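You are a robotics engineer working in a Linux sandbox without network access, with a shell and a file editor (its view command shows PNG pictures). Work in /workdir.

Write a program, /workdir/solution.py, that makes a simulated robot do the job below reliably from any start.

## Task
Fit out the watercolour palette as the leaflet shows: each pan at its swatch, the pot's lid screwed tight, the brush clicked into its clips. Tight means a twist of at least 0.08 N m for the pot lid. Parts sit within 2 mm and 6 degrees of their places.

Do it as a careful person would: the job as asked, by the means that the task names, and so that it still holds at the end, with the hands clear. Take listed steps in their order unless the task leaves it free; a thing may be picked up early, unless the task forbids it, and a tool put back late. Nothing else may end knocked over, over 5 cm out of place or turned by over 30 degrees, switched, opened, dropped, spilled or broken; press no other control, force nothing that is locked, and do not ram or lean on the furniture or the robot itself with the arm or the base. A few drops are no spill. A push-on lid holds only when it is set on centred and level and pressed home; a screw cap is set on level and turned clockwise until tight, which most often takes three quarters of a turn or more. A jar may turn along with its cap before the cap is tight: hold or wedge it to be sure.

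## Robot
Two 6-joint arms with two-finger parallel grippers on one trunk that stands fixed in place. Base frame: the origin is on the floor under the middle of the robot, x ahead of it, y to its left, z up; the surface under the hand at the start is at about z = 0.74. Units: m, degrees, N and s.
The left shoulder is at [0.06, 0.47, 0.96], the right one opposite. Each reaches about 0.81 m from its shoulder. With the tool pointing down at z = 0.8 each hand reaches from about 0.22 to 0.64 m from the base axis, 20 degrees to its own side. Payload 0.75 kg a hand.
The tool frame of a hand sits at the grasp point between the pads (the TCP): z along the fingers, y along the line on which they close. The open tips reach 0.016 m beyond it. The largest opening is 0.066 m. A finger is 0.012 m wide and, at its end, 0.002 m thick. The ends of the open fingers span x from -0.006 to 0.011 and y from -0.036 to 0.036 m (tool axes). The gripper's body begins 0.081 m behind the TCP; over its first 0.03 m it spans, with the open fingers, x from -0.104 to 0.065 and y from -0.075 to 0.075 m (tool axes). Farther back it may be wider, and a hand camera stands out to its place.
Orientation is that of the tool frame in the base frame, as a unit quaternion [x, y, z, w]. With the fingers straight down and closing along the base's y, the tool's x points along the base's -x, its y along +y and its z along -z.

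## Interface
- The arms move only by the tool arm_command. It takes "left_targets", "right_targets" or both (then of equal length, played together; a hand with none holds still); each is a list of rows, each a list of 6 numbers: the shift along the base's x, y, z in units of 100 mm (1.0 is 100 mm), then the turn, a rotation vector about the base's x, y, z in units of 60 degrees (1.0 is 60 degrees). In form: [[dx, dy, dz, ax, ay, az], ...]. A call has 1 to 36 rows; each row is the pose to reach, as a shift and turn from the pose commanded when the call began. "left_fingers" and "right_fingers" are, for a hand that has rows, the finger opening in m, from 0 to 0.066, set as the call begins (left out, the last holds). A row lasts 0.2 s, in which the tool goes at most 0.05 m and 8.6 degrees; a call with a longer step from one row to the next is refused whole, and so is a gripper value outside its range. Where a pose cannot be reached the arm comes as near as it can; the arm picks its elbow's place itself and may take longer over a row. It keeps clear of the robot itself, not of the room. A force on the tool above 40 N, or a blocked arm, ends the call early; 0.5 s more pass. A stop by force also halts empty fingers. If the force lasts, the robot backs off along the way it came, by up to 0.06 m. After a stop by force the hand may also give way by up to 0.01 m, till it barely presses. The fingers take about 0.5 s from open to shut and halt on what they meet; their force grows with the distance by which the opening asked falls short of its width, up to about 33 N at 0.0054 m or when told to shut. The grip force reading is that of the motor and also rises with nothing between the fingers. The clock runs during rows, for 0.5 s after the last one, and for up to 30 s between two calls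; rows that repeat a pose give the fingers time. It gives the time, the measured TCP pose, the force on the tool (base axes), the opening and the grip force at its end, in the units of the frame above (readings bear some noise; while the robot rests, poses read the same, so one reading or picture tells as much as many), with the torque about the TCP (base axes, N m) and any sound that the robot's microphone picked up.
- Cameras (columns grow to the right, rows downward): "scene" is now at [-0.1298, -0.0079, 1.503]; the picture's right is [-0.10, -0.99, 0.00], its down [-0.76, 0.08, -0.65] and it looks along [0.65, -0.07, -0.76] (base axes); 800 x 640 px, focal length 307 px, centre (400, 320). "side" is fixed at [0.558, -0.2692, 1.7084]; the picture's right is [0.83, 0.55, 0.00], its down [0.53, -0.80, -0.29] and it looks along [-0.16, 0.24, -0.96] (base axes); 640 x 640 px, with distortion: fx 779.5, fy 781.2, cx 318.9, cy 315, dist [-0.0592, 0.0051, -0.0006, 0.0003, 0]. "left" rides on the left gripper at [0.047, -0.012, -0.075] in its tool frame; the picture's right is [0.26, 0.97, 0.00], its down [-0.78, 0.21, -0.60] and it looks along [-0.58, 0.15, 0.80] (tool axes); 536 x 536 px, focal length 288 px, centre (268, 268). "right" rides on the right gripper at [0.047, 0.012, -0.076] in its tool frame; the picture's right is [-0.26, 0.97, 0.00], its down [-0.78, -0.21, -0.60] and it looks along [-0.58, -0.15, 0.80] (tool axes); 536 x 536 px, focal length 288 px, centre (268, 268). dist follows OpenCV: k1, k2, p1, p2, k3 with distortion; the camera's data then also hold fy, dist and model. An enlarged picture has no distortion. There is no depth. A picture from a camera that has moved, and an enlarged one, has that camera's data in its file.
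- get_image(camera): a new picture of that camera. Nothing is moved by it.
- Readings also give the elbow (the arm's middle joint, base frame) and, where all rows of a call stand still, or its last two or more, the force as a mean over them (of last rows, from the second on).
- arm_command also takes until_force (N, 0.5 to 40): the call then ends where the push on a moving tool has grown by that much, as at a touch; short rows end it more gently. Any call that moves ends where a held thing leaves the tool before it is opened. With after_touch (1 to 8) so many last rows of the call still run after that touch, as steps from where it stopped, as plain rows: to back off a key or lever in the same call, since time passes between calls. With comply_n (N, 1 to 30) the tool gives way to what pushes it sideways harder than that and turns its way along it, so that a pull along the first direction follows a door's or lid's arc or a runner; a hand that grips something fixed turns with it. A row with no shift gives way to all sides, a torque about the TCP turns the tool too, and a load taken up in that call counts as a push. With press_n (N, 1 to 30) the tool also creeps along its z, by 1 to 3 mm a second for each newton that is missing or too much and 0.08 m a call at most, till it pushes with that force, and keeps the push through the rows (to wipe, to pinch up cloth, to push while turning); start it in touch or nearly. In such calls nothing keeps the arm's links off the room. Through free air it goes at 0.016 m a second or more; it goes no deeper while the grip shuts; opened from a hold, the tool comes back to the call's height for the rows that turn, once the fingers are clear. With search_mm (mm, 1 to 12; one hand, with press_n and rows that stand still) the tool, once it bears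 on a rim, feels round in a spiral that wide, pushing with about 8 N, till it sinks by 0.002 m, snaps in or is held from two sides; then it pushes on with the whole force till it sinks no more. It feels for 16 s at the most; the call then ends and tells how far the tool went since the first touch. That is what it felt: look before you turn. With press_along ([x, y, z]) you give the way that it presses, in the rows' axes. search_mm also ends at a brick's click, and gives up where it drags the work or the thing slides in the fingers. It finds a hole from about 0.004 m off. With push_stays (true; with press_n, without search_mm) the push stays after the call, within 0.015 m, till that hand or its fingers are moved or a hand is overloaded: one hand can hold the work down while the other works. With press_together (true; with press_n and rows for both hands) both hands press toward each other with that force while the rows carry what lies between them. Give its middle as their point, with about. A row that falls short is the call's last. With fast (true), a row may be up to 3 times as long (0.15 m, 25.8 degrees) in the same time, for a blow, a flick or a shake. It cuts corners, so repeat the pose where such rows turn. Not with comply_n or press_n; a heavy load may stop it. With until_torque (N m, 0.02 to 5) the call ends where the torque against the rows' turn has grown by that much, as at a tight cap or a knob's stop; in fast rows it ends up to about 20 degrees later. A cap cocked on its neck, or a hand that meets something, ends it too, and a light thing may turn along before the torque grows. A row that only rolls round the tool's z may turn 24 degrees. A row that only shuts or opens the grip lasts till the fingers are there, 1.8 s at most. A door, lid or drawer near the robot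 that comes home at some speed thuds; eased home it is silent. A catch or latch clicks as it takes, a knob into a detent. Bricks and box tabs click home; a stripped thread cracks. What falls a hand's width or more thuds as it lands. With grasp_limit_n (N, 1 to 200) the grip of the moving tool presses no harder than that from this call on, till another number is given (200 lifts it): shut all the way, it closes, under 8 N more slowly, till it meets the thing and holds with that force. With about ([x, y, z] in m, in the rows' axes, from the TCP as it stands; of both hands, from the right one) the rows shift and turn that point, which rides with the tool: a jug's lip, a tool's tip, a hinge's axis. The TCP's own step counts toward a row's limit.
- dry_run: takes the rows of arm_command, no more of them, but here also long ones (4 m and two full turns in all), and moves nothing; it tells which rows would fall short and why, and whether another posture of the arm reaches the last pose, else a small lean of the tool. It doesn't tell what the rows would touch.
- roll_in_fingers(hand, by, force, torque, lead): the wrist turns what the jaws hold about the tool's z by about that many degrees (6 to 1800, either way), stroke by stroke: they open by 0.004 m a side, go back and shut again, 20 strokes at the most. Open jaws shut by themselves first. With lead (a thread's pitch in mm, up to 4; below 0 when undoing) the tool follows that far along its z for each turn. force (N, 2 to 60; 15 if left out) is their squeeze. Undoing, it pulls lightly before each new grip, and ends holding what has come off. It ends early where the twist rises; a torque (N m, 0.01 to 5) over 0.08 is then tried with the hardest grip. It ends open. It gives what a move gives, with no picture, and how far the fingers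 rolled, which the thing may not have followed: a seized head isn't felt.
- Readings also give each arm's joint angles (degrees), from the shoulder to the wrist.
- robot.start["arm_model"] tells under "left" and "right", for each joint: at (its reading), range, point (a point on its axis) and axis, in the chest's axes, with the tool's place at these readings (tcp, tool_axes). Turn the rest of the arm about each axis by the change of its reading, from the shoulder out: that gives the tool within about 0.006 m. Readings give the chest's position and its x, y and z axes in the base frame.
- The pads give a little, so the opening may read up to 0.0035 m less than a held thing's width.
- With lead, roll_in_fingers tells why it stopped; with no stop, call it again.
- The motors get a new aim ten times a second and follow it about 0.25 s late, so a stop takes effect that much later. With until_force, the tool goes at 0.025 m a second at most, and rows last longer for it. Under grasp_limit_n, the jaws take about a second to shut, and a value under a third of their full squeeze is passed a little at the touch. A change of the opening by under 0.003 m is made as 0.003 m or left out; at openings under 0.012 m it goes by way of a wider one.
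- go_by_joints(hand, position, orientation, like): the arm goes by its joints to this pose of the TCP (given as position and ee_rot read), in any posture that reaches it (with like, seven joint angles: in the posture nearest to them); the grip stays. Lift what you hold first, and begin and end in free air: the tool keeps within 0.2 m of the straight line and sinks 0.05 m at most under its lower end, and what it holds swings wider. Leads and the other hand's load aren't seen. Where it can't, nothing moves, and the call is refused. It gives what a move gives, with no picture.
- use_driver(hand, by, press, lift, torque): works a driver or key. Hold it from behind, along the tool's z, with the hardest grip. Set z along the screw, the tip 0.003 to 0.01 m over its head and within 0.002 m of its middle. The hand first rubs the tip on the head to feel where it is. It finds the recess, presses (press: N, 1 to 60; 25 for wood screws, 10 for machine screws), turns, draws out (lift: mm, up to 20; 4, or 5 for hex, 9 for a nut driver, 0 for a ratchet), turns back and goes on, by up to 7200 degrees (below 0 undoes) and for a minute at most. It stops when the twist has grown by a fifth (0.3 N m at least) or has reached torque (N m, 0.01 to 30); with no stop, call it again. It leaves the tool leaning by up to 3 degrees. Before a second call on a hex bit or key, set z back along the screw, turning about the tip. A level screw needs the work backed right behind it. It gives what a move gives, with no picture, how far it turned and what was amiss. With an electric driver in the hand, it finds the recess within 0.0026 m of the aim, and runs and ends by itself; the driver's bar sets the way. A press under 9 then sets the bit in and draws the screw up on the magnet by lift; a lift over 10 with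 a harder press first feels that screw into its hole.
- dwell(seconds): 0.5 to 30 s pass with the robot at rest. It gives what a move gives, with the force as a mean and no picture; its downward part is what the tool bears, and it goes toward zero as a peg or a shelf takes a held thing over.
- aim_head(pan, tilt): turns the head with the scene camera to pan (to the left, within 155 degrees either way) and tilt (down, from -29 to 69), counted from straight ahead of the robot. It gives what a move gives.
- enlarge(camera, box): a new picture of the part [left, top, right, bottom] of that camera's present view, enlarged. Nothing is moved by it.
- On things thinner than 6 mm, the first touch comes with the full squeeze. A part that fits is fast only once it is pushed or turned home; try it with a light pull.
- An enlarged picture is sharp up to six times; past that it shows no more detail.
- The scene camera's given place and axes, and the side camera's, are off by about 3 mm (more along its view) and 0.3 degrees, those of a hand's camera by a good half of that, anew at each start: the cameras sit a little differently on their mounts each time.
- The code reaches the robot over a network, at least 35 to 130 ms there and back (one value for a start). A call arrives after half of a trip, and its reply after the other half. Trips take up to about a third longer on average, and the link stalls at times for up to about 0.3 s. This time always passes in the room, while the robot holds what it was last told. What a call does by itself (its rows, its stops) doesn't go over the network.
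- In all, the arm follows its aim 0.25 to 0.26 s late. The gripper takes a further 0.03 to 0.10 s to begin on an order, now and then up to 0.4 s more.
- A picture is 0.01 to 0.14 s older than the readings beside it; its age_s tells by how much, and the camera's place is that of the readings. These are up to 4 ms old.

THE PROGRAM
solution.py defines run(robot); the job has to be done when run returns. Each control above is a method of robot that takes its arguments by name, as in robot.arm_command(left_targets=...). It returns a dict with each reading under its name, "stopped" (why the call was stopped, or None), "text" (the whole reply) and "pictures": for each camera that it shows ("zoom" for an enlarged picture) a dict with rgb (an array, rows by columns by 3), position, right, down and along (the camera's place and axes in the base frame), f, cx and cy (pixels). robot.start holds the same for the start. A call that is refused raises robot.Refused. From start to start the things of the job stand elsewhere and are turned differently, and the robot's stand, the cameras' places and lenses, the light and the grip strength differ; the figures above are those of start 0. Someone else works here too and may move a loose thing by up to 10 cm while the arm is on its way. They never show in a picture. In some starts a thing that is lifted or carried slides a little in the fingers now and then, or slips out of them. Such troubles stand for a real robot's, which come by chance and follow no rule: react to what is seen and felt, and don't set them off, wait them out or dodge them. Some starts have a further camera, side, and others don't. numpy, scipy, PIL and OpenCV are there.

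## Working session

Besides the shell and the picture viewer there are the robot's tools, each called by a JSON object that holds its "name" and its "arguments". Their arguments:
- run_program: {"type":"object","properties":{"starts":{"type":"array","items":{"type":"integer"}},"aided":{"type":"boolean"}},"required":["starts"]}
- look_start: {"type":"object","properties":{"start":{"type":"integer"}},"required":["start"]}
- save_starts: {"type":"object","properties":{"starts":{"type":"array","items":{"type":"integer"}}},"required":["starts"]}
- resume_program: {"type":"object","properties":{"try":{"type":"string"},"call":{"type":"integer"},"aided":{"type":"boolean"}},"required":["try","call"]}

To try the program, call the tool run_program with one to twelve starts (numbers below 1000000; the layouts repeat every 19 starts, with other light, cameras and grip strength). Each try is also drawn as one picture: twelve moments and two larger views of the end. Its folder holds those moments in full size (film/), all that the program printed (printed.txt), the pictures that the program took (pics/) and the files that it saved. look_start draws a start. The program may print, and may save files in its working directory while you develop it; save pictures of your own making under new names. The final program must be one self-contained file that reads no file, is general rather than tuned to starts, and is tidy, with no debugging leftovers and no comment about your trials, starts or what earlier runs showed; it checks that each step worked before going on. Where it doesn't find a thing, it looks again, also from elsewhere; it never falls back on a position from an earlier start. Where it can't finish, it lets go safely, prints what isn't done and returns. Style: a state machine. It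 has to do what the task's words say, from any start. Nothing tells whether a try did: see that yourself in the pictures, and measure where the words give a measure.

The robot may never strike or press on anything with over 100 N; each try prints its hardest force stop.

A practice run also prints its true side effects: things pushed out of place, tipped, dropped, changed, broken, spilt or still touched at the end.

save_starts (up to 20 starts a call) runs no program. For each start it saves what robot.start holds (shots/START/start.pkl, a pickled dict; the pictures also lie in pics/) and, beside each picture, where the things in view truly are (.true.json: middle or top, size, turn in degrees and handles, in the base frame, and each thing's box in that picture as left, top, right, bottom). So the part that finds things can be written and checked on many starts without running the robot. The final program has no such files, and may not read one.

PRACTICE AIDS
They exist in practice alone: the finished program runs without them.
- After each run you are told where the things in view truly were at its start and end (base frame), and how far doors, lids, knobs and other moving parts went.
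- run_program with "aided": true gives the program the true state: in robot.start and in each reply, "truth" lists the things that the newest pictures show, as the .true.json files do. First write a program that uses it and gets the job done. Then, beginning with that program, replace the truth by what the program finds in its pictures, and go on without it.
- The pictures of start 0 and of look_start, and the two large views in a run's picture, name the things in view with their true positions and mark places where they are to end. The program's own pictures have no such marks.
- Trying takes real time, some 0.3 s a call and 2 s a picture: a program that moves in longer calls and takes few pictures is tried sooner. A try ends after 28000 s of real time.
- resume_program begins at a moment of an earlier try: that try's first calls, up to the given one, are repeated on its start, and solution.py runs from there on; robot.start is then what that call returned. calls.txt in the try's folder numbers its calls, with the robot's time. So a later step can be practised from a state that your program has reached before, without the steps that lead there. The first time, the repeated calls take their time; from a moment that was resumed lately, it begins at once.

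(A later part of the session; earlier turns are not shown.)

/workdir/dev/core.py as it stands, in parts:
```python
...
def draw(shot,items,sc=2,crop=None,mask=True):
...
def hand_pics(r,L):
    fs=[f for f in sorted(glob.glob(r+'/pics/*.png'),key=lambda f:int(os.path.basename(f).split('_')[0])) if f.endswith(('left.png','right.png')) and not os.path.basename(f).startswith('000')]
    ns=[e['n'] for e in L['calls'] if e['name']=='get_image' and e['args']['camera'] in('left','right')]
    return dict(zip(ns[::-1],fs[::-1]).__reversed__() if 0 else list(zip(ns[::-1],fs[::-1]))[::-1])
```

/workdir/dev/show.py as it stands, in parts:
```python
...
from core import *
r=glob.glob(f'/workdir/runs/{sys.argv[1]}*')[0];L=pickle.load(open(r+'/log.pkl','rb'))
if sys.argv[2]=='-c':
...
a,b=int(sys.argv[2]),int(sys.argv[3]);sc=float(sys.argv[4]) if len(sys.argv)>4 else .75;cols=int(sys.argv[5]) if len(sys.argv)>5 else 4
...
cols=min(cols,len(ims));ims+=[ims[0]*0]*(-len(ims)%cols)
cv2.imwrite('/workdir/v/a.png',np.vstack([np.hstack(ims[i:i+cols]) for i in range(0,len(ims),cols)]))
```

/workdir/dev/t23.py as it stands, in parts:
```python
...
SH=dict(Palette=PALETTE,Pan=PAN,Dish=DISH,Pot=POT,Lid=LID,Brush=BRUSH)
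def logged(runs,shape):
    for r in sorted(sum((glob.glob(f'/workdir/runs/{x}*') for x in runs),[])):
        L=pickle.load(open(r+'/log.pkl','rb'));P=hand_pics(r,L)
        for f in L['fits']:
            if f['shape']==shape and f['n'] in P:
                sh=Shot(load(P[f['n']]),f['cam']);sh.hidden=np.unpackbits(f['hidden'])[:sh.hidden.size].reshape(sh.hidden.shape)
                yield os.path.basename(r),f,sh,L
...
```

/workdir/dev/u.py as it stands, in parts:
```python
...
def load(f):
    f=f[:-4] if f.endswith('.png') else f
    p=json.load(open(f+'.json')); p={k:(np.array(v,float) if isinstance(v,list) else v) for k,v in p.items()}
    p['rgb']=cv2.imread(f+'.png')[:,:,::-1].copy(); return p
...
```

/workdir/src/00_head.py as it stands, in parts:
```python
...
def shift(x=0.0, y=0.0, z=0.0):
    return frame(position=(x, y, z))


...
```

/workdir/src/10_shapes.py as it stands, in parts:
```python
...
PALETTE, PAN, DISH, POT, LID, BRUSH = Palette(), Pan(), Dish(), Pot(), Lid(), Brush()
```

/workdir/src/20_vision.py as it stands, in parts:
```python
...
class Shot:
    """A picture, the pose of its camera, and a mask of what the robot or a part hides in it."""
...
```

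{"name": "run_program", "arguments": {"starts": [0,2], "aided": true}}

```text
start 0: the program ran to its end; ended at 484 s after 327 calls; force stops 0; side effects: none; picture: runs/020_start0/film.png
truly, at the start (base frame, m): watercolour palette middle [0.425, -0.052, 0.748], turned -90.0 degrees; paint pan middle [0.427, 0.194, 0.747], turned -132.0 degrees; paint pan middle [0.382, 0.134, 0.747], turned -66.0 degrees; paint pan middle [0.515, 0.13, 0.747], turned 42.0 degrees; paint pan middle [0.24, 0.167, 0.747], turned -173.0 degrees; paint pan middle [0.324, 0.186, 0.747], turned 129.0 degrees; paint pan middle [0.503, 0.217, 0.747], turned -152.0 degrees; paint pan middle [0.281, 0.253, 0.747], turned -100.0 degrees; paint pan middle [0.452, 0.117, 0.747], turned 52.0 degrees; mixing dish middle [0.52, -0.226, 0.748], turned 1.0 degrees; water pot middle [0.397, -0.234, 0.759], turned -22.0 degrees; pot lid middle [0.31, -0.332, 0.746], turned 164.0 degrees; travel brush middle [0.239, -0.191, 0.752], turned -101.0 degrees; brush rest middle [0.24, -0.187, 0.746], turned -101.0 degrees; mould rib middle [0.282, 0.355, 0.747], turned -90.0 degrees; mould rib middle [0.282, 0.4, 0.747], turned -90.0 degrees
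truly, at the end (base frame, m): watercolour palette middle [0.421, -0.048, 0.748], turned -90.0 degrees; paint pan middle [0.42, 0.05, 0.755], turned -90.0 degrees; paint pan middle [0.419, 0.022, 0.755], turned 90.0 degrees; paint pan middle [0.419, -0.006, 0.755], turned -90.0 degrees; paint pan middle [0.419, -0.034, 0.755], turned -90.0 degrees; paint pan middle [0.419, -0.062, 0.755], turned -90.0 degrees; paint pan middle [0.419, -0.09, 0.755], turned 89.0 degrees; paint pan middle [0.419, -0.118, 0.755], turned -90.0 degrees; paint pan middle [0.419, -0.146, 0.755], turned -91.0 degrees; mixing dish middle [0.368, 0.003, 0.756], turned -90.0 degrees; water pot middle [0.362, -0.122, 0.767], turned 9.0 degrees; pot lid middle [0.362, -0.122, 0.784], turned -44.0 degrees; travel brush middle [0.325, -0.052, 0.757], turned -90.0 degrees; mould rib middle [0.282, 0.445, 0.747], turned -90.0 degrees; mould rib middle [0.282, 0.4, 0.747], turned -90.0 degrees; mould rib middle [0.282, 0.49, 0.747], turned -90.0 degrees
[327] The palette is fitted out.

start 2: the program ran to its end; ended at 1461 s after 799 calls; force stops 0; side effects: none; picture: runs/020_start2/film.png
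truly, at the start (base frame, m): watercolour palette middle [0.481, -0.067, 0.748], turned -91.0 degrees; paint pan middle [0.415, 0.199, 0.747], turned 132.0 degrees; paint pan middle [0.241, 0.087, 0.747], turned 2.0 degrees; paint pan middle [0.578, 0.167, 0.747], turned -164.0 degrees; paint pan middle [0.296, 0.136, 0.747], turned -78.0 degrees; paint pan middle [0.35, 0.28, 0.747], turned 170.0 degrees; paint pan middle [0.482, 0.237, 0.747], turned -26.0 degrees; paint pan middle [0.301, 0.23, 0.747], turned 86.0 degrees; paint pan middle [0.473, 0.144, 0.747], turned 116.0 degrees; mixing dish middle [0.549, -0.346, 0.748], turned 15.0 degrees; water pot middle [0.437, -0.245, 0.759], turned -172.0 degrees; pot lid middle [0.343, -0.316, 0.746], turned 96.0 degrees; travel brush middle [0.268, -0.143, 0.752], turned -77.0 degrees; brush rest middle [0.268, -0.139, 0.746], turned -77.0 degrees; mould rib middle [0.282, 0.355, 0.747], turned -90.0 degrees; mould rib middle [0.282, 0.4, 0.747], turned -90.0 degrees
truly, at the end (base frame, m): watercolour palette middle [0.475, -0.069, 0.748], turned -91.0 degrees; paint pan middle [0.475, 0.029, 0.755], turned -91.0 degrees; paint pan middle [0.475, 0.002, 0.755], turned 90.0 degrees; paint pan middle [0.474, -0.027, 0.755], turned 89.0 degrees; paint pan middle [0.473, -0.054, 0.755], turned -91.0 degrees; paint pan middle [0.473, -0.082, 0.755], turned -91.0 degrees; paint pan middle [0.473, -0.11, 0.755], turned -91.0 degrees; paint pan middle [0.472, -0.138, 0.755], turned 89.0 degrees; paint pan middle [0.472, -0.166, 0.755], turned -91.0 degrees; mixing dish middle [0.423, -0.017, 0.756], turned 89.0 degrees; water pot middle [0.416, -0.143, 0.767], turned 56.0 degrees; pot lid middle [0.416, -0.143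, 0.787], turned 15.0 degrees; travel brush middle [0.268, -0.143, 0.752], turned -77.0 degrees; mould rib middle [0.282, 0.445, 0.747], turned -90.0 degrees; mould rib middle [0.282, 0.4, 0.747], turned -90.0 degrees; mould rib middle [0.282, 0.49, 0.747], turned -90.0 degrees
[102] check: the pan 4 does not sit in its place
[216] pick: the pan 7 is not where it was
[459] put_on: the lid does not go onto the pot
[495] pick: the lid is not where it was
[537] search: the lid is nowhere to be seen
[575] search: the lid is nowhere to be seen
[613] search: the lid is nowhere to be seen
[652] search: the lid is nowhere to be seen
[688] search: the lid is nowhere to be seen
[722] search: the lid is nowhere to be seen
[758] search: the lid is nowhere to be seen
[794] search: the lid is nowhere to be seen
[799] Not done: lid, brush
```

```bash
cd /workdir; grep -v "swatch\|in hand" runs/020_start0/notes.txt | cut -c1-150
```

```text
[6] survey missing []
[15] plan pan 1 left lean 0 x0 cost 0.0 [429.76 194.9  753.29] 
[19] paint 0 [  0.    38.44  77.57 116.58  84.28 111.31  56.58 106.02]
[21] paint 0 [  0.    33.95  72.26 111.77  80.62 106.77  51.72 100.91]
[30] inserted [-0.03  0.04  1.21  0.02  0.04 -0.03] 1.6
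[33] check pan 1 1.00 [0.33 0.31 0.02] 0.7
[33] plan pan 2 left lean 10 x0 cost 0.1 [384.9  134.59 753.53] 
[37] paint 1 [ 55.8    0.    40.88 124.96 103.27 125.58  37.22 112.25]
[39] paint 1 [ 58.15   0.    38.56 126.31 103.51 126.91  38.37 114.22]
[49] inserted [ 0.34  0.58  4.32  0.07 -0.14  0.38] 6.4
[52] check pan 2 1.00 [ 0.39 -0.26  0.3 ] 1.2
[52] plan pan 3 left lean 10 x0 cost 0.3 [518.64 130.39 753.3 ] 
[56] paint 2 [ 91.52  43.14   0.   117.58 116.23 121.33  48.64 113.89]
[58] paint 2 [ 80.29  37.68   0.   103.34 102.68 107.32  40.81  99.22]
[66] inserted [ 0.24  0.34  1.14 -0.01 -0.03  0.07] 4.2
[69] check pan 3 1.00 [0.16 0.22 0.07] 0.7
[69] plan pan 4 left lean 20 x0 cost 0.5 [242.56 166.77 753.32] 
[72] paint 3 [32.51 32.64 30.62  0.   19.12 32.86 29.51 18.78]
[76] paint 3 [30.55 30.93 29.31  0.   16.65 31.02 28.2  17.17]
[91] inserted [ 0.09 -0.38  3.62 -0.23  0.17  0.01] 5.6
[94] check pan 4 0.99 [0.14 0.33 0.05] 0.3
[94] plan pan 5 left lean 27 x0 cost 1.0 [326.72 185.83 753.33] 
[97] paint 4 [44.13 46.62 50.9  26.71  0.   52.27 52.5  44.92]
[101] paint 4 [40.68 42.66 46.11 21.55  0.   46.59 47.47 38.51]
[114] inserted [ 0.42  0.22  1.91 -0.   -0.05 -0.  ] 4.9
[117] check pan 5 1.00 [0.18 0.07 0.28] 1.4
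[117] plan pan 6 left lean 33 x0 cost 1.8 [505.51 218.23 753.56] 
[121] paint 5 [54.43 59.67 57.7  58.94 59.52  0.   59.01 48.87]
[123] paint 5 [47.52 52.53 51.25 52.32 52.25  0.   51.58 40.57]
[132] inserted [ 0.41 -0.05  1.46  0.24 -0.25  0.08] 5.6
[135] check pan 6 1.00 [0.05 0.15 0.34] 0.6
[135] plan pan 7 left lean 38 x0 cost 3.4 [283.68 252.97 753.21] 
[138] paint 6 [25.22 16.18 18.77 41.59 44.95 44.86  0.   27.1 ]
[141] paint 6 [25.37 16.1  17.92 40.32 44.38 44.2   0.   26.1 ]
[149] inserted [ 0.82  0.71  0.08  0.03  0.12 -0.1 ] 2.7
[152] check pan 7 1.00 [-0.23  0.26 -0.04] 0.6
[152] plan pan 8 left lean 0 x0 cost 4.0 [455.18 117.5  753.35] relay
[155] paint 7 [29.25 29.49 29.78 25.53 30.54 26.65 23.57  0.  ]
[157] paint 7 [28.39 28.76 29.07 24.73 29.2  25.08 23.26  0.  ]
[171] plan pan 8 right lean 0 x0 cost 0.0 [270.92  -1.5  753.5 ] 
[175] paint 7 [21.79 21.7  22.06 19.49 22.64 20.3  18.83  0.  ]
[177] paint 7 [20.12 19.96 20.23 17.73 20.73 18.75 17.25  0.  ]
[186] inserted [ 0.03 -0.14  0.99  0.07 -0.38  0.05] 6.0
[189] check pan 8 1.00 [-0.05  0.12 -0.2 ] 0.8
[189] plan mixing dish right lean 0 x0 cost 0.0 [ 524.8  -225.56  756.36] 
[206] inserted [ 0.59  0.34  2.2   0.36  0.11 -0.12] 0.4
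[209] check mixing dish 0.97 [-0.43  1.    0.83] 0.3
[209] plan pot right lean 0 x0 cost 0.0 [ 401.64 -234.13  779.36] 
[222] inserted [ 0.55 -0.9   1.    0.06  0.22 -0.06] 2.5
[225] check pot 0.92 [-0.16 -0.95  0.68] 0.1
[225] plan lid right lean 0 x0 cost 0.0 [ 314.63 -332.76  753.6 ] 
[249] entry 0 0 [0.63 0.48 3.24]
[250] turn 40 [0.53 0.44 2.66] 0.02 22.6
[251] turn 80 [0.55 0.5  2.15] 0.06 25.0
[252] turn 120 [0.58 0.44 1.81] 0.01 23.5
[253] turn 160 [0.06 0.41 0.91] 0.10 23.3
[254] turn 200 [-0.54  0.23  0.44] 0.07 26.3
[255] turn 240 [-0.89  0.37  0.15] 0.07 25.5
[256] turn 280 [-1.02  0.43 -0.12] 0.02 21.9
[257] turn 320 [-0.96  0.67 -0.6 ] 0.08 22.4
[270] turn 40 [-0.43  1.46  0.51] 0.03 23.8
[271] turn 80 [-0.25  1.5   0.  ] 0.04 26.3
[272] turn 120 [-0.51  1.28 -0.62] 0.09 24.2
[273] turn 160 [-0.47  0.48 -1.41] 0.14 24.8
[274] turn 200 [-0.76  0.73 -2.5 ] 0.08 22.9
[275] turn 240 [-1.05  0.04 -5.27] 0.16 21.0
[276] turn 280 [-1.3  -0.51 -7.26] 0.21 23.0
[277] turn 320 [-1.21 -0.03 -8.76] 0.27 21.4
[290] turn 40 [-0.59  0.78 -3.23] 0.18 20.7
[291] turn 80 [-0.2   1.18 -4.25] 0.26 24.3
[292] turn 120 [ 0.13  0.39 -4.79] 0.30 23.7
[293] turn 160 [-0.14 -0.43 -5.94] 0.34 24.1
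[297] check lid 1.00 [-0.94  0.24  0.  ] 0.5
[297] plan brush right lean 0 x0 cost 0.0 [ 243.45 -186.79  752.85] 
[318] touch [-2.47 -0.34  0.88  0.14  0.34  0.08] 9.1 
[322] check brush 0.94 [-0.26  0.56 -0.33] 0.6
[327] inspect pan 1 1.00 [0.46 0.72 0.02] 0.0
[327] inspect pan 2 1.00 [0.39 0.28 0.03] 0.0
[327] inspect pan 3 1.00 [0.23 0.81 0.03] 0.0
[327] inspect pan 4 1.00 [0.1  0.93 0.04] 0.0
[327] inspect pan 5 1.00 [0.2  0.75 0.03] 0.0
[327] inspect pan 6 1.00 [0.18 0.87 0.03] 0.0
[327] inspect pan 7 0.88 [-0.05  1.03  0.02] 0.0
[327] inspect pan 8 0.99 [-0.03  1.   -0.  ] 0.0
[327] inspect mixing dish 1.00 [-0.46  1.7   0.12] 
[327] inspect pot 0.12 [ 0.33 -1.86 -0.02] 
[327] inspect lid 0.75 [-0.88  0.57  0.05] 
[327] inspect brush 0.97 [-0.33  0.66  0.13] 
[327] The palette is fitted out.
```

```bash
cd /workdir && grep -v "swatch\|in hand\|paint" runs/020_start2/notes.txt | cut -c1-150 | head -70; grep "swatch\|in hand" runs/020_start2/notes.txt | awk -F'[][]' '$2>285 && $2<500' | cut -c1-150 | head -24
```

```text
[6] survey missing []
[15] plan pan 1 left lean 20 x0 cost 0.5 [411.19 191.63 752.96] 
[33] inserted [ 0.56  0.21  0.81 -0.04 -0.31 -0.13] 3.1
[36] check pan 1 1.00 [ 0.39 -0.11  0.83] 1.5
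[36] plan pan 2 left lean 27 x0 cost 0.9 [239.21  80.15 752.87] 
[51] inserted [ 0.39  0.18  1.26 -0.31  0.18 -0.11] 3.2
[54] check pan 2 1.00 [ 0.01 -0.01  0.65] 1.7
[54] plan pan 3 left lean 33 x0 cost 1.6 [572.93 159.13 753.14] 
[76] inserted [ 0.82  0.07  2.44  0.26 -0.02  0.08] 5.7
[79] check pan 3 1.00 [0.29 0.27 0.33] 0.8
[79] plan pan 4 right lean 27 x0 cost 1.3 [293.61 128.87 753.24] 
[99] inserted [-0.92  3.41  5.76  0.41  0.74 -0.38] 7.6
[102] check pan 4 1.00 [-2.55  4.34  5.64] 1.6
[102] check: the pan 4 does not sit in its place
[109] survey missing []
[109] plan pan 4 right lean 10 x0 cost 0.3 [479.13 -53.77 767.25] 
[125] inserted [-0.73  0.53  4.78  0.01  0.41 -0.22] 5.3
[128] check pan 4 1.00 [-0.29 -0.18  0.08] 0.3
[128] plan pan 5 left lean 0 x0 cost 4.1 [347.87 272.26 752.93] relay
[149] plan pan 5 right lean 10 x0 cost 0.1 [290.09  -1.1  753.5 ] 
[169] inserted [0.02 0.16 0.92 0.12 0.1  0.02] 2.5
[172] check pan 5 1.00 [-0.14  0.3   0.07] 0.3
[172] plan pan 6 left lean 0 x0 cost 4.0 [477.89 229.22 753.05] relay
[192] plan pan 6 right lean 0 x0 cost 0.0 [290.18  -0.73 753.5 ] 
[209] inserted [ 0.5  -0.56  1.01  0.06  0.22 -0.24] 2.2
[212] check pan 6 1.00 [-0.34  0.3   0.05] 0.4
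[212] plan pan 7 left lean 0 x0 cost 4.0 [299.07 222.3  752.81] relay
[216] pick: the pan 7 is not where it was
[223] survey missing []
[223] plan pan 7 right lean 27 x0 cost 1.3 [316.58 131.42 752.95] 
[240] inserted [ 0.43  0.06  1.82 -0.22  0.03 -0.03] 6.5
[243] check pan 7 1.00 [-0.19  0.14  0.4 ] 2.0
[243] plan pan 8 left lean 0 x0 cost 4.0 [469.28 136.8  753.12] relay
[266] plan pan 8 right lean 0 x0 cost 0.0 [290.32  -0.19 753.5 ] 
[281] inserted [-0.   -0.54 -0.22 -0.02  0.07 -0.04] 5.0
[284] check pan 8 1.00 [-0.22  0.35 -0.2 ] 0.7
[284] plan mixing dish right lean -10 x0 cost 0.3 [ 544.29 -350.03  755.54] 
[298] inserted [-0.67  0.3   1.17 -0.04 -0.19  0.4 ] 1.0
[301] check mixing dish 1.00 [-0.38  0.92  1.1 ] 0.1
[301] plan pot right lean 0 x0 cost 0.0 [ 433.8  -250.02  778.46] 
[315] inserted [-0.6   0.72  0.75  0.46 -0.15 -0.11] 2.8
[318] check pot 0.94 [-0.09  0.85  0.66] 0.3
[318] plan lid right lean 0 x0 cost 0.0 [ 339.67 -320.18  752.97] 
[336] entry 0 0 [-0.23  0.85  8.43]
[346] entry 0 0 [0.05 0.97 7.51]
[356] entry 1.2 0.0 [-0.25  2.67  8.25]
[365] entry 0.4 1.1 [-1.25  1.45  7.53]
[374] entry -1.0 0.7 [-0.9  -0.02  8.44]
[388] entry -1.0 -0.7 [0.04 0.59 7.19]
[397] entry 0.4 -1.1 [0.11 1.52 7.7 ]
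[407] entry 2.2 0.0 [-1.21  2.92  8.16]
[414] entry 1.4 1.7 [-2.18  2.41  8.85]
[422] entry -0.5 2.1 [-3.3   0.64  8.59]
[432] entry -2.0 1.0 [-1.78 -1.31  8.71]
[440] entry -2.0 -1.0 [ 0.31 -1.4   8.63]
[449] entry -0.5 -2.1 [0.03 1.17 8.79]
[458] entry 1.4 -1.7 [1.22 1.68 8.37]
[459] put_on: the lid does not go onto the pot
[466] survey missing ['lid']
[466] plan lid right lean 0 x0 cost 0.0 None 
[480] entry 0 0 [-0.57  0.99  4.19]
[481] turn 40 [-0.4  -0.01  1.81] 0.13 19.8
[482] turn 80 [-0.12 -0.4   0.86] 0.16 21.5
[483] turn 120 [-0.07 -0.96 -0.59] 0.09 22.2
[484] turn 160 [-0.76 -0.9  -3.24] 0.09 21.9
[485] turn 200 [-1.3  -0.66 -7.49] 0.14 21.0
[486] turn 240 [ -1.01  -1.09 -19.3 ] 0.21 12.9
[487] turn 280 [ -4.28   0.78 -27.66] 0.11 13.0
[495] pick: the lid is not where it was
[503] survey missing ['lid']
[293] in hand mixing dish 0.98 0.91 [ 0.25 -0.09 -0.18  0.02 -0.52  0.27]
[293] swatch 0 0 0 0 0 0 0 0 1.00 0.07 [ 1.08 -0.32 -0.06  0.01  0.46  0.17]
[297] in hand mixing dish 0.96 0.91 [-0.05 -0.01  0.05  0.01  0.19  0.01]
[297] swatch 0 0 0 0 0 0 0 0 0.98 0.06 [-0.17 -0.02 -0.25 -0.01  0.28  0.08]
[301] swatch 0 0 0 0 0 0 0 0 0.97 0.11 [ 0.97 -1.39 -0.18  0.15  0.2   0.14]
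[312] in hand pot 0.91 0.84 [-0.01 -0.1  -0.6   0.27  0.07  0.  ]
[312] swatch 0 0 0 0 0 0 0 0 1.00 0.09 [-0.73  0.38 -0.27 -0.22 -0.15  0.12]
[314] in hand pot 0.91 0.84 [ 0.05  0.01 -0.07 -0.3   0.13 -0.  ]
[314] swatch 0 0 0 0 0 0 0 0 0.98 0.10 [ 0.02 -0.03 -0.17 -0.16 -0.07 -0.11]
[318] swatch 0 0 0 0 0 0 0 0 0.96 0.13 [-0.16 -0.41 -0.08 -0.11 -0.02  0.15]
[328] in hand lid 0.82 0.85 [-0.1  -0.13  0.41 -0.2  -0.4   0.  ]
[328] swatch 0 0 0 0 0 0 0 0 1.00 0.05 [0.23 0.02 0.03 0.05 0.1  0.09]
[330] in hand lid 0.91 0.85 [-0.07  0.05  0.13  0.17  0.05  0.  ]
[330] swatch 0 0 0 0 0 0 0 0 1.00 0.05 [ 0.25  1.36  0.72 -0.38  0.63 -0.33]
[338] in hand lid 0.88 0.85 [ 0.14 -0.06  0.04 -0.24 -0.93 -0.  ]
[338] swatch 0 0 0 0 0 0 0 0 0.97 0.05 [-0.15  0.24  0.76 -0.42  0.56 -0.15]
[348] in hand lid 0.97 0.85 [ 0.86  0.02 -0.45  0.22 -4.16  0.01]
[348] swatch 0 0 0 0 0 0 0 0 1.00 0.05 [-0.15  0.43  0.67 -0.48  0.47  0.06]
[358] in hand lid 1.00 0.83 [ 0.33 -0.01  0.14  0.05 -2.13  0.  ]
[358] swatch 0 0 0 0 0 0 0 0 1.00 0.06 [-0.    0.4   0.69 -0.51  0.43  0.03]
[367] in hand lid 0.96 0.80 [ 0.72  0.09 -0.45  0.2  -3.51  0.03]
[367] swatch 0 0 0 0 0 0 0 0 1.00 0.05 [-0.09 -0.05  0.85 -0.63  0.44 -0.04]
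[376] in hand lid 1.00 0.77 [ 0.01 -0.07  0.28 -0.24 -0.49 -0.05]
[376] swatch 0 0 0 0 0 0 0 0 0.97 0.06 [ 0.13 -0.88 -0.04 -0.57  0.46  0.05]
```

```bash
cd /workdir && python3 dev/show.py 020_start2 -c 326 348 | cut -c1-170; cat > dev/t25.py <<'E'
from t23 import *
r=glob.glob(f'/workdir/runs/{sys.argv[1]}*')[0];L=pickle.load(open(r+'/log.pkl','rb'));P=hand_pics(r,L);ims=[]
for n in map(int,sys.argv[2:]):
    F=[x for x in L['fits'] if x['n']==n];sh=Shot(load(P[n]),F[0]['cam'])
    it=[(SH[x['shape']],x['pose']) for x in F if x['shape']!='Palette']
    pal=[x for x in F if x['shape']=='Palette']
    if pal and it[0][0] is LID: it.append((POT,pal[-1]['pose']@shift(.075,-.058,.0332)))
    i=draw(sh,it,2,mask=False)[130:620,300:760].copy();cv2.putText(i,str(n),(4,20),0,.7,(0,255,255),2);ims.append(i)
ims+=[ims[0]*0]*(-len(ims)%4)
cv2.imwrite('/workdir/v/a.png',np.vstack([np.hstack(ims[i:i+4]) for i in range(0,len(ims),4)]))
E
cd dev && python3 t25.py 020_start2 318 328 330 338 348 367 376 495
```

```text
326 put_on travel/go r 26 [ 395.97 -193.9   819.23] off [-18.6 -46.3   0.2] 52.4d F [-6. -4.  1.] gap 0.0415 
327 put_on travel/go r 11 [ 416.05 -148.37  820.93] off [ 1.5 -0.7  1.9] 0.4d F [-6. -6.  0.] gap 0.0415 
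328 pic r Lid 0.82/0.85 d[ 0.15 -0.11 -0.41  0.2  -0.4  -0.  ] Palette 1.00/0.05 d[0.23 0.02 0.03 0.05 0.1  0.09]
329 put_on go r 2 [ 415.28 -146.57  813.65] off [0.5 1.6 2.3] 0.3d F [1. 0. 3.] gap 0.0415 
330 pic r Lid 0.91/0.85 d[ 0.07  0.03 -0.13 -0.17  0.05 -0.  ] Palette 1.00/0.05 d[ 0.25  1.36  0.72 -0.38  0.63 -0.33]
331 put_on settle/go r 2 [ 415.3  -148.98  809.71] off [-0.6 -0.4 -1. ] 0.1d F [-3. -2.  1.] gap 0.0415 
332 put_on settle/go r 2 [ 416.08 -148.98  811.2 ] off [ 0.2 -0.4  0.5] 0.2d F [-7. -6.  1.] gap 0.0415 
333 put_on feel_down/go r 2 [ 416.49 -148.78  810.61] off [ 0.6 -0.2  1.4] 0.2d F [1. 2. 3.] gap 0.0415 
334 put_on feel_down/go r 2 [ 415.89 -149.07  808.2 ] off [-0.  -0.5 -0.4] 0.2d F [-3. -1.  4.] gap 0.0415 
335 put_on feel_down/go r 2 [ 416.4  -148.28  808.11] off [0.5 0.3 1.9] 0.2d F [ 0. -0.  8.] gap 0.0415 
336 put_on feel_down/go r 2 [ 416.52 -147.98  808.02] off [0.6 0.6 1.9] 0.3d F [-1. -2.  9.] gap 0.0415 
337 put_on go r 2 [ 416.5  -147.98  810.42] off [-0.   0.  -1.6] 0.4d F [ 0.  1. -5.] gap 0.0415 
338 pic r Lid 0.88/0.85 d[-0.02 -0.03 -0.03  0.24 -0.93 -0.  ] Palette 0.97/0.05 d[-0.15  0.24  0.76 -0.42  0.56 -0.15]
339 put_on settle/go r 2 [ 417.26 -149.05  811.54] off [ 1.4 -0.5  0.7] 0.3d F [ 8.  6. -3.] gap 0.0415 
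340 put_on settle/go r 2 [ 415.47 -148.65  810.65] off [-0.3 -0.1 -0.2] 0.6d F [ 7.  8. -2.] gap 0.0415 
341 put_on feel_down/go r 2 [ 415.78 -148.35  810.15] off [-0.   0.2  1.5] 0.1d F [-7. -5.  1.] gap 0.0415 
342 put_on feel_down/go r 2 [ 416.78 -148.45  808.34] off [1.  0.1 0.2] 0.1d F [-6. -6.  1.] gap 0.0415 
343 put_on feel_down/go r 2 [ 417.2  -147.66  806.76] off [1.4 0.9 0.4] 0.5d F [5. 5. 8.] gap 0.0415 
344 put_on feel_down/go r 2 [ 414.98 -147.94  807.44] off [-0.8  0.6  2.7] 0.2d F [-1. -1.  5.] gap 0.0415 
345 put_on feel_down/go r 2 [ 415.99 -147.95  807.25] off [0.2 0.6 1.8] 0.2d F [-2. -2.  7.] gap 0.0415 
346 put_on feel_down/go r 2 [ 416.49 -148.25  807.15] off [0.7 0.3 1.9] 0.1d F [-0. -0. 10.] gap 0.0415 
347 put_on go r 2 [ 416.17 -148.75  809.94] off [-0.3 -0.5 -1.2] 0.4d F [ 3.  3. -4.] gap 0.0415 
348 pic r Lid 0.97/0.85 d[-0.3  -0.    0.53 -0.23 -4.16  0.01] Palette 1.00/0.05 d[-0.15  0.43  0.67 -0.48  0.47  0.06]
```

View /workdir/v/a.png

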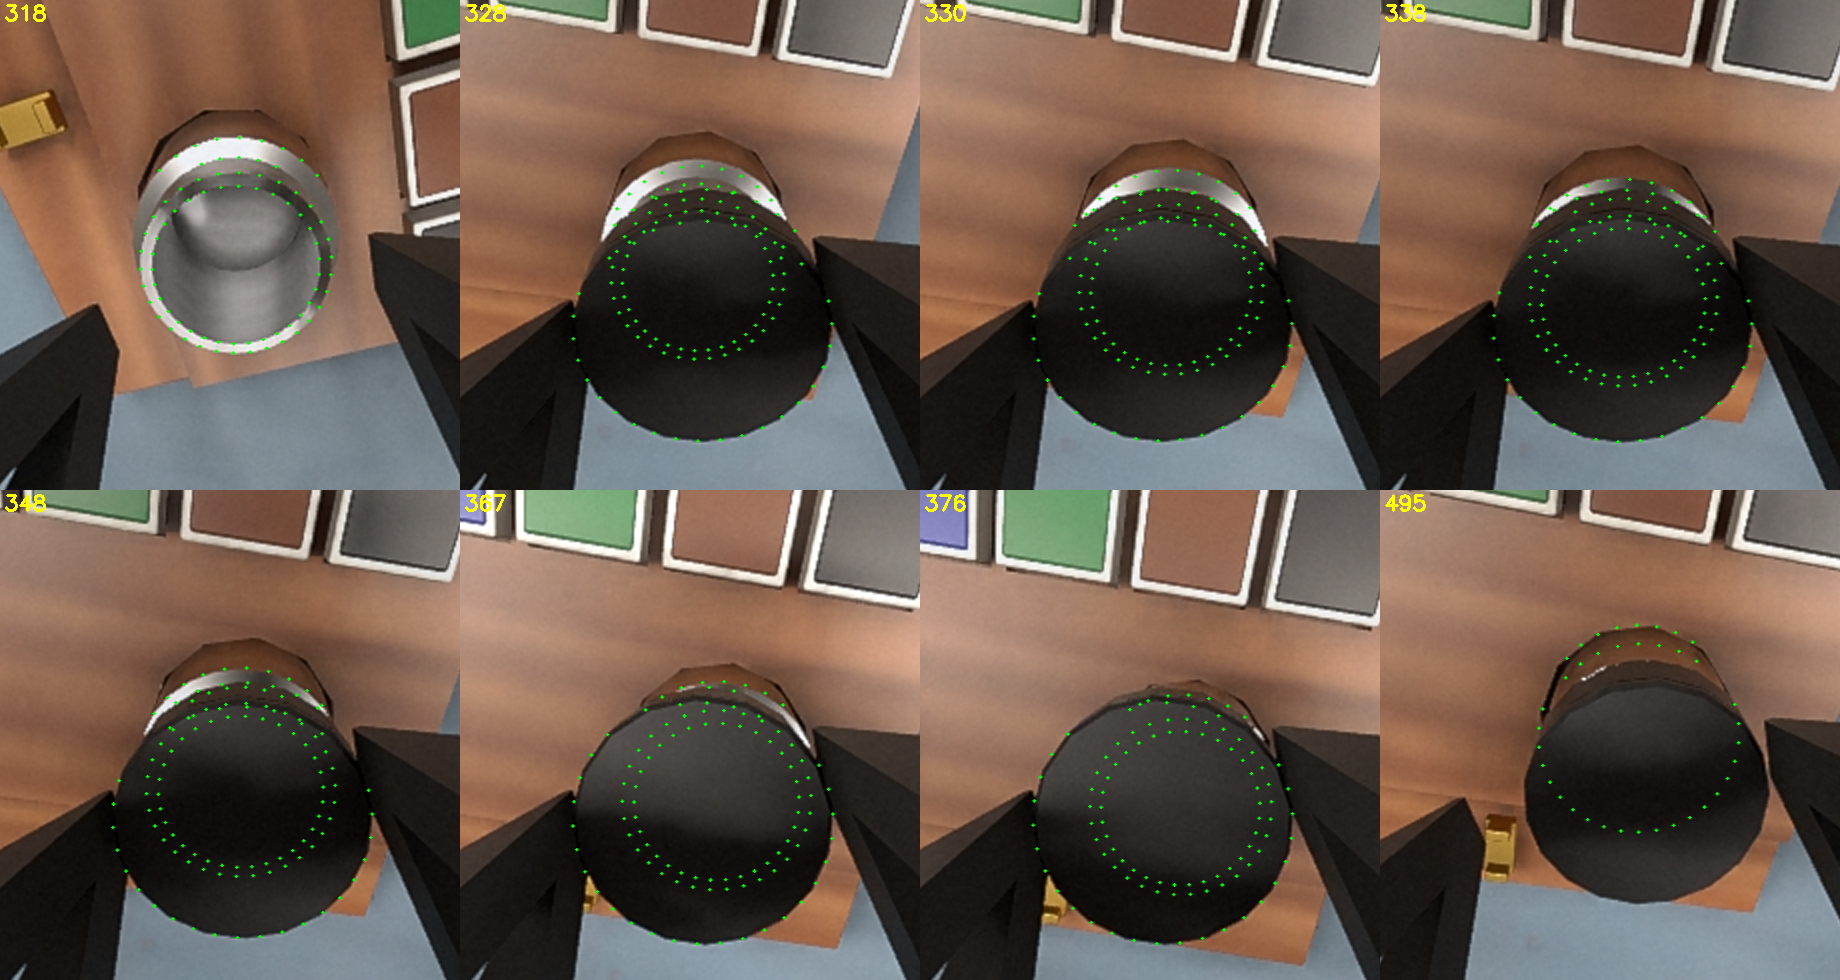

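```bash
cd /workdir && ls src dev runs && wc -l src/*.py && cat build.sh && cat src/00_head.py src/10_shapes.py
```

```text
dev:
base.py
bundle.py
cal.py
core.py
debug.py
e1.py
e2.py
e3.py
f1.py
f2.py
f3.py
g1.py
g2.pkl
g2.py
g3.py
g4.py
j1.py
j2.py
j3.py
kin0.py
m1.py
mont.py
only.py
plot.py
show.py
t1.py
t10.py
t11.py
t12.py
t13.py
t14.py
t15.py
t16.py
t17.py
t18.py
t19.py
t2.py
t20.py
t21.py
t22.py
t23.py
t24.py
t25.py
t3.py
t4.pkl
t4.py
t5.py
t6.py
t7.pkl
t7.py
t8.py
t9.py
u.py
x1.py
x2.py
x3.py
x4.py
x5.py

runs:
002_start0
003_start0
004_start0
004_start11
004_start8
005_start1
005_start13
005_start16
005_start3
005_start4
005_start7
006_start0
007_start0
008_start0
009_start0
010_start0
011_start2
012_start2
013_start2
014_start12
015_start2
016_start0
016_start2
017_start0
017_start2
018_start0
018_start2
018_start5
019_start0
019_start5
020_start0
020_start2

src:
00_head.py
10_shapes.py
20_vision.py
30_arm.py
40_bench.py
50_plan.py
60_job.py
   80 src/00_head.py
  232 src/10_shapes.py
  200 src/20_vision.py
  280 src/30_arm.py
  156 src/40_bench.py
   96 src/50_plan.py
  428 src/60_job.py
 1472 total
#!/bin/sh
# ./build.sh final  -> clean program;  ./build.sh [extra files] -> with the practice wrapper
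cd /workdir
if [ "$1" = final ]; then cat src/*.py > solution.py; else cat src/*.py dev/debug.py "$@" > solution.py; fi
python3 -c "import solution"
"""Fit out the watercolour palette: pans, mixing dish, pot, lid and brush, in the leaflet's order.

The head camera finds the things. Each hand camera then measures a part against the fingers and
against its place by fitting edge models to the picture, which also calibrates that arm.
Poses are 4x4 matrices in metres; shapes are written down in millimetres.
"""
import enum
import functools
import itertools

import cv2
import numpy as np
from scipy.ndimage import gaussian_filter1d, maximum_filter
from scipy.optimize import linear_sum_assignment
from scipy.spatial.transform import Rotation

MM = 0.001
DEG = np.pi / 180
X, Y, Z = np.eye(3)
inv = np.linalg.inv
norm = np.linalg.norm


# ---------------------------------------------------------------- poses

def rot(vector):
    return cv2.Rodrigues(np.asarray(vector, float))[0]


def rotvec(matrix):
    return Rotation.from_matrix(matrix[:3, :3]).as_rotvec()


def frame(rotation=np.eye(3), position=(0, 0, 0)):
    pose = np.eye(4)
    pose[:3, :3], pose[:3, 3] = rotation, position
    return pose


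def shift(x=0.0, y=0.0, z=0.0):
    return frame(position=(x, y, z))


def turn(axis, angle):
    return frame(rot(np.asarray(axis) * angle))


def flat(x, y, z, yaw):
    return frame(rot(Z * yaw), (x, y, z))


def twist(vector):
    return frame(rot(vector[3:]), vector[:3])


def untwist(pose):
    return np.r_[pose[:3, 3], rotvec(pose)]


def apply(pose, points):
    return np.asarray(points) @ pose[:3, :3].T + pose[:3, 3]


def levelled(pose):
    return flat(*pose[:3, 3], yaw_of(pose))


def yaw_of(pose):
    return np.arctan2(pose[1, 0], pose[0, 0])


def tilt_of(pose):
    return np.arccos(np.clip(pose[2, 2], -1, 1))


def spread(side, height, tilt, yaw):
    """Covariance of a pose in its own frame, from standard deviations in mm and degrees."""
    return np.diag(np.r_[np.array([side, side, height]) * MM, np.array([tilt, tilt, yaw]) * DEG] ** 2)


# ---------------------------------------------------------------- the things

TABLE = 0.740
PALETTE_TOP = 0.754


def box(half_x, half_y, x=0.0, y=0.0):
    return np.array([[-1, -1], [1, -1], [1, 1], [-1, 1]]) * [half_x, half_y] + [x, y]


def ring(radius, corners=32, x=0.0, y=0.0):
    angles = np.arange(corners) * 2 * np.pi / corners
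    return np.stack([np.cos(angles), np.sin(angles)], 1) * radius + [x, y]


def prism(corners, bottom, top):
    return np.vstack([np.c_[corners, np.full(len(corners), z)] for z in (bottom, top)]) * MM


def patch(half_x, half_y, x=0.0, y=0.0, z=0.0):
    grid = itertools.product(np.linspace(-half_x, half_x, 7), np.linspace(-half_y, half_y, 7), [0])
    return (np.array(list(grid)) + [x, y, z]) * MM


class Outline:
    """Points along edges. Sign 1: brighter on the left of the way, as seen; -1: darker; 0: either."""

    def __init__(self, spacing, eye=(0, 0, 1)):
        self.spacing, self.eye, self.rows = spacing, np.array(eye) / MM, []

    def line(self, start, end, sign):
        start, end = np.array(start, float), np.array(end, float)
        length = norm(end - start)
        count = max(1, int(length / self.spacing - 0.5))
        offsets = (np.arange(count) - (count - 1) / 2) * self.spacing
        way = (end - start) / length
        self.rows.append(np.c_[((start + end) / 2 + offsets[:, None] * way) * MM,
                               np.tile(np.r_[way, sign], (count, 1))])
        return self

    def loop(self, corners, z, sign, facing=(-1, 1)):
        """The sides of an anticlockwise polygon whose outsides face the eye by a cosine in this range."""
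        for start, end in zip(corners, np.roll(corners, -1, 0)):
            view = self.eye - np.r_[(start + end) / 2, z]
            outward = np.array([end[1] - start[1], start[0] - end[0], 0])
            if facing[0] <= view @ outward / (norm(view) * norm(outward)) <= facing[1]:
                self.line((*start, z), (*end, z), sign)
        return self

    def arrays(self):
        rows = np.vstack(self.rows)
        return rows[:, :3], rows[:, 3:6], rows[:, 6]


NEAR, FAR = (0, 1), (-1, 0)


class Palette:
    """Origin in the middle of its top face; x runs from the first swatch to the last."""
    symmetry = 1
    columns = (np.arange(8) - 3.5) * 28
    body = prism(box(120, 110), -14, 0)
    shelf, insert = prism(box(120, 110), -14, -5), prism(box(120, 96, 0, 14), -14, 0)
    recesses = [box(12.4, 18.4, x, -2) for x in columns] + [box(51, 21, -50, -54), ring(22.2, 12, 75, -58)]
    swatches = [patch(8, 10, x, 43) for x in columns]
    face = np.vstack([patch(0.5, 20, x + 14, 60) for x in columns[:-1]])

    def __init__(self):
        self.top = self.printed(Outline(3))
        for recess in self.recesses:
            self.top.loop(recess, 0, 0)

    def printed(self, outline):
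        outline.loop(box(114.1, 40.1, 0, 63.95), 0.4, 1)
        for x in self.columns:
            corners = np.c_[box(11.35, 15, x, 43.75), np.full(4, 0.4)]
            for k in (3, 0, 1):
                outline.line(corners[k], corners[(k + 1) % 4], -1)
        outline.line((120, -82, 0), (120, 110, 0), 0).line((120, 110, 0), (-120, 110, 0), 0)
        return outline.line((-120, 110, 0), (-120, -82, 0), 0).line((-120, -109.6, -5.3), (120, -109.6, -5.3), 0)

    def edges(self, eye, coarse):
        outline = self.printed(Outline(4, eye))
        if not coarse:
            for recess in self.recesses:
                outline.loop(recess, 0, -1, (-1, -0.15))
            for x in (-120, 120):
                outline.line((x, -110, -5), (x, -82, -5), 0)
            if eye[1] + 82 * MM < -0.2 * eye[2]:
                outline.line((-120, -82, 0), (120, -82, 0), 1)
            outline.spacing = 1
            for x in (-45, 45):
                if norm(eye[:2] / MM - [x, -96]) < 0.3 * eye[2] / MM:
                    outline.line((x + 3.5, -104, -4.5), (x + 3.5, -89, -4.5), 1)
                    outline.line((x - 3.5, -89, -4.5), (x - 3.5, -104, -4.5), 1)
        return outline.arrays()


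class Shape:
    """A part, with its origin in the middle of its top face.

    It is held across its y, at hold_x, with the fingertips so deep below its origin. variants are the
    turns after which it is the same as before, and levels the heights at which it may lie.
    """
    heading, hold_x, squeeze = 0, 0.0, 15
    leans = (0, 10, -10, 20, -20, 27, -27, 33, -33, 38)

    @property
    def variants(self):
        count = self.symmetry or 24
        return [turn(Z, k * 2 * np.pi / count) for k in range(count)]


class Pan(Shape):
    symmetry = 2
    size, depth, play = np.array([24, 36, 13.5]) * MM, 8 * MM, 0.4 * MM
    levels = [TABLE + 13.5 * MM]
    body = prism(box(12, 18), -13.5, 0.5)
    face = patch(7, 13)
    top = Outline(1.5).loop(box(12, 18), 0, 1).loop(box(10.5, 16.5), 0, -1)

    def edges(self, eye, coarse):
        outline, paint = Outline(2, eye).loop(box(11.86, 17.86), 0, 1), box(10.45, 16.47)
        return outline.loop(paint, 0, -1, NEAR).loop(paint, 0.5, -1, FAR).arrays()


class Dish(Shape):
    symmetry = 2
    size, depth, play = np.array([100, 40, 16]) * MM, 10 * MM, 1 * MM
    levels = [TABLE + 16 * MM]
    body = prism(box(50, 20), -16, 0)
    face = np.vstack([patch(45, 1, 0, y) for y in (-17, 17)])

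    def __init__(self):
        self.top = self.outline(Outline(2))

    @staticmethod
    def outline(outline):
        for x in (-32, 0, 32):
            outline.loop(ring(13.45, 24, x), 0, -1)
        return outline.loop(box(50, 20), 0, 1)

    def edges(self, eye, coarse):
        return self.outline(Outline(3, eye)).arrays()


class Pot(Shape):
    symmetry = 0
    size, depth, play = np.array([41.2, 41.2, 39]) * MM, 24 * MM, 0.8 * MM
    levels = [TABLE + 39 * MM]
    body = np.vstack([prism(ring(20.6, 16), -39, -11), prism(ring(17.6, 16), -11, 0)])
    face = prism(ring(16.5), 0, 0)
    top = Outline(1.5).loop(ring(17.6, 48), 0, 0).loop(ring(15.4, 48), 0, 0)

    def edges(self, eye, coarse):
        outline = Outline(3, eye).loop(ring(17.6), 0, 0).loop(ring(15.4), 0, 0)
        return outline.loop(ring(20.6), -11, 0, (0.05, 1)).loop(ring(17.6), -9.5, 0, (0.2, 1)).arrays()


class Lid(Shape):
    symmetry = 0
    size, depth, leans = np.array([43, 43, 13]) * MM, 9 * MM, (0,)
    levels, squeeze = [TABLE + 13 * MM], 30
    body = prism(ring(21.5, 16), -13, 0)
    face = patch(12, 12)
    top = Outline(1.5).loop(ring(21, 48), 0, 0)

    def edges(self, eye, coarse):
        outline = Outline(3, eye).loop(ring(21.4), -0.7, -1, FAR).loop(ring(21.4), -12.6, -1, (0.1, 1))
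        return outline.loop(ring(20.5), 0, 1, (0.1, 1)).arrays()


class Brush(Shape):
    """Origin on its axis, at the point that belongs midway between the clips; x towards the tip."""
    symmetry = 1
    size, depth, heading, hold_x = np.array([168, 9, 9]) * MM, 4 * MM, 180, 4 * MM
    variants = [turn(X, roll * DEG) for roll in (0, 10, -10, 20, -20, 30, -30, 38, -38)]
    levels, squeeze = [TABLE + 12.5 * MM, TABLE + 4.5 * MM], 33
    body = prism(box(84, 4.5, 4), -4.5, 4.5)
    face = patch(55, 1.5, -14, 0, 3)
    ferrule = patch(5, 1, 60, 0, 2.5)

    def edges(self, eye, coarse):
        up = np.r_[0, eye[1:]] / norm(eye[1:])
        left = np.cross(up, X)
        outline = Outline(5)
        for side in (-1, 1):
            outline.line(-80 * X + 4.35 * side * left, 52 * X + 4.35 * side * left, 0)
        outline.spacing = 0.5
        for x, bulge, sign in ((-79.5, -up if eye[0] < -80 * MM else up, 0), (53.2, up, 1)):
            angles = np.linspace(0.9, -0.9, 9)
            arc = [x * X + 4.1 * (np.cos(angle) * bulge + np.sin(angle) * left) for angle in angles]
            for start, end in zip(arc, arc[1:]):
                outline.line(start, end, sign)
        return outline.arrays()


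class Fingers:
    """The gripper in its tool frame."""
    tip = 16 * MM
    pad = 3.8 * MM

    @staticmethod
    def finger(side, gap):
        sections = [(16, -1, 8.7, 0, 2.5), (-30, -17, 23, 4, 26), (-50, -22, 29, 5, 30), (-66, -17, 27, 6, 30)]
        return np.array([(x, side * (gap / MM / 2 + y), z) for z, *span in sections
                         for x in span[:2] for y in span[2:]]) * MM

    @staticmethod
    @functools.cache
    def hull(gap):
        """Points on the outside of the fingertips, and of the rest of the hand."""
        ends = np.stack([Fingers.finger(side, gap).reshape(4, 4, 3) for side in (-1, 1)], 1).reshape(4, 8, 3)
        tips = np.linspace(ends[0], ends[1], 16)[:8].reshape(-1, 4, 3)
        rest = np.vstack([ends[1:].reshape(-1, 3), prism(box(30, 75), -110, -81), prism(box(18, 30, 47), -100, -66),
                          prism(box(22, 22, -82), -135, -92), prism(ring(45, 8), -220, -160)])
        return np.vstack([*tips, *(tips[:, :2] + tips[:, 2:]) / 2]), rest

    @staticmethod
    def edges(eye, coarse):
        outline = Outline(1.5)
        for side in (-1, 1):
            corners = [(-10, 35.5, -9), (-1, 33, 16), (8.66, 33, 16), (8.66, 36.05, 16), (12.8, 44.2, -4)]
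            corners = np.array(corners) * [1, side, 1]
            for k in (0, 1, 3):
                outline.line(corners[k], corners[k + 1], side)
        return outline.arrays()


PALETTE, PAN, DISH, POT, LID, BRUSH = Palette(), Pan(), Dish(), Pot(), Lid(), Brush()
```

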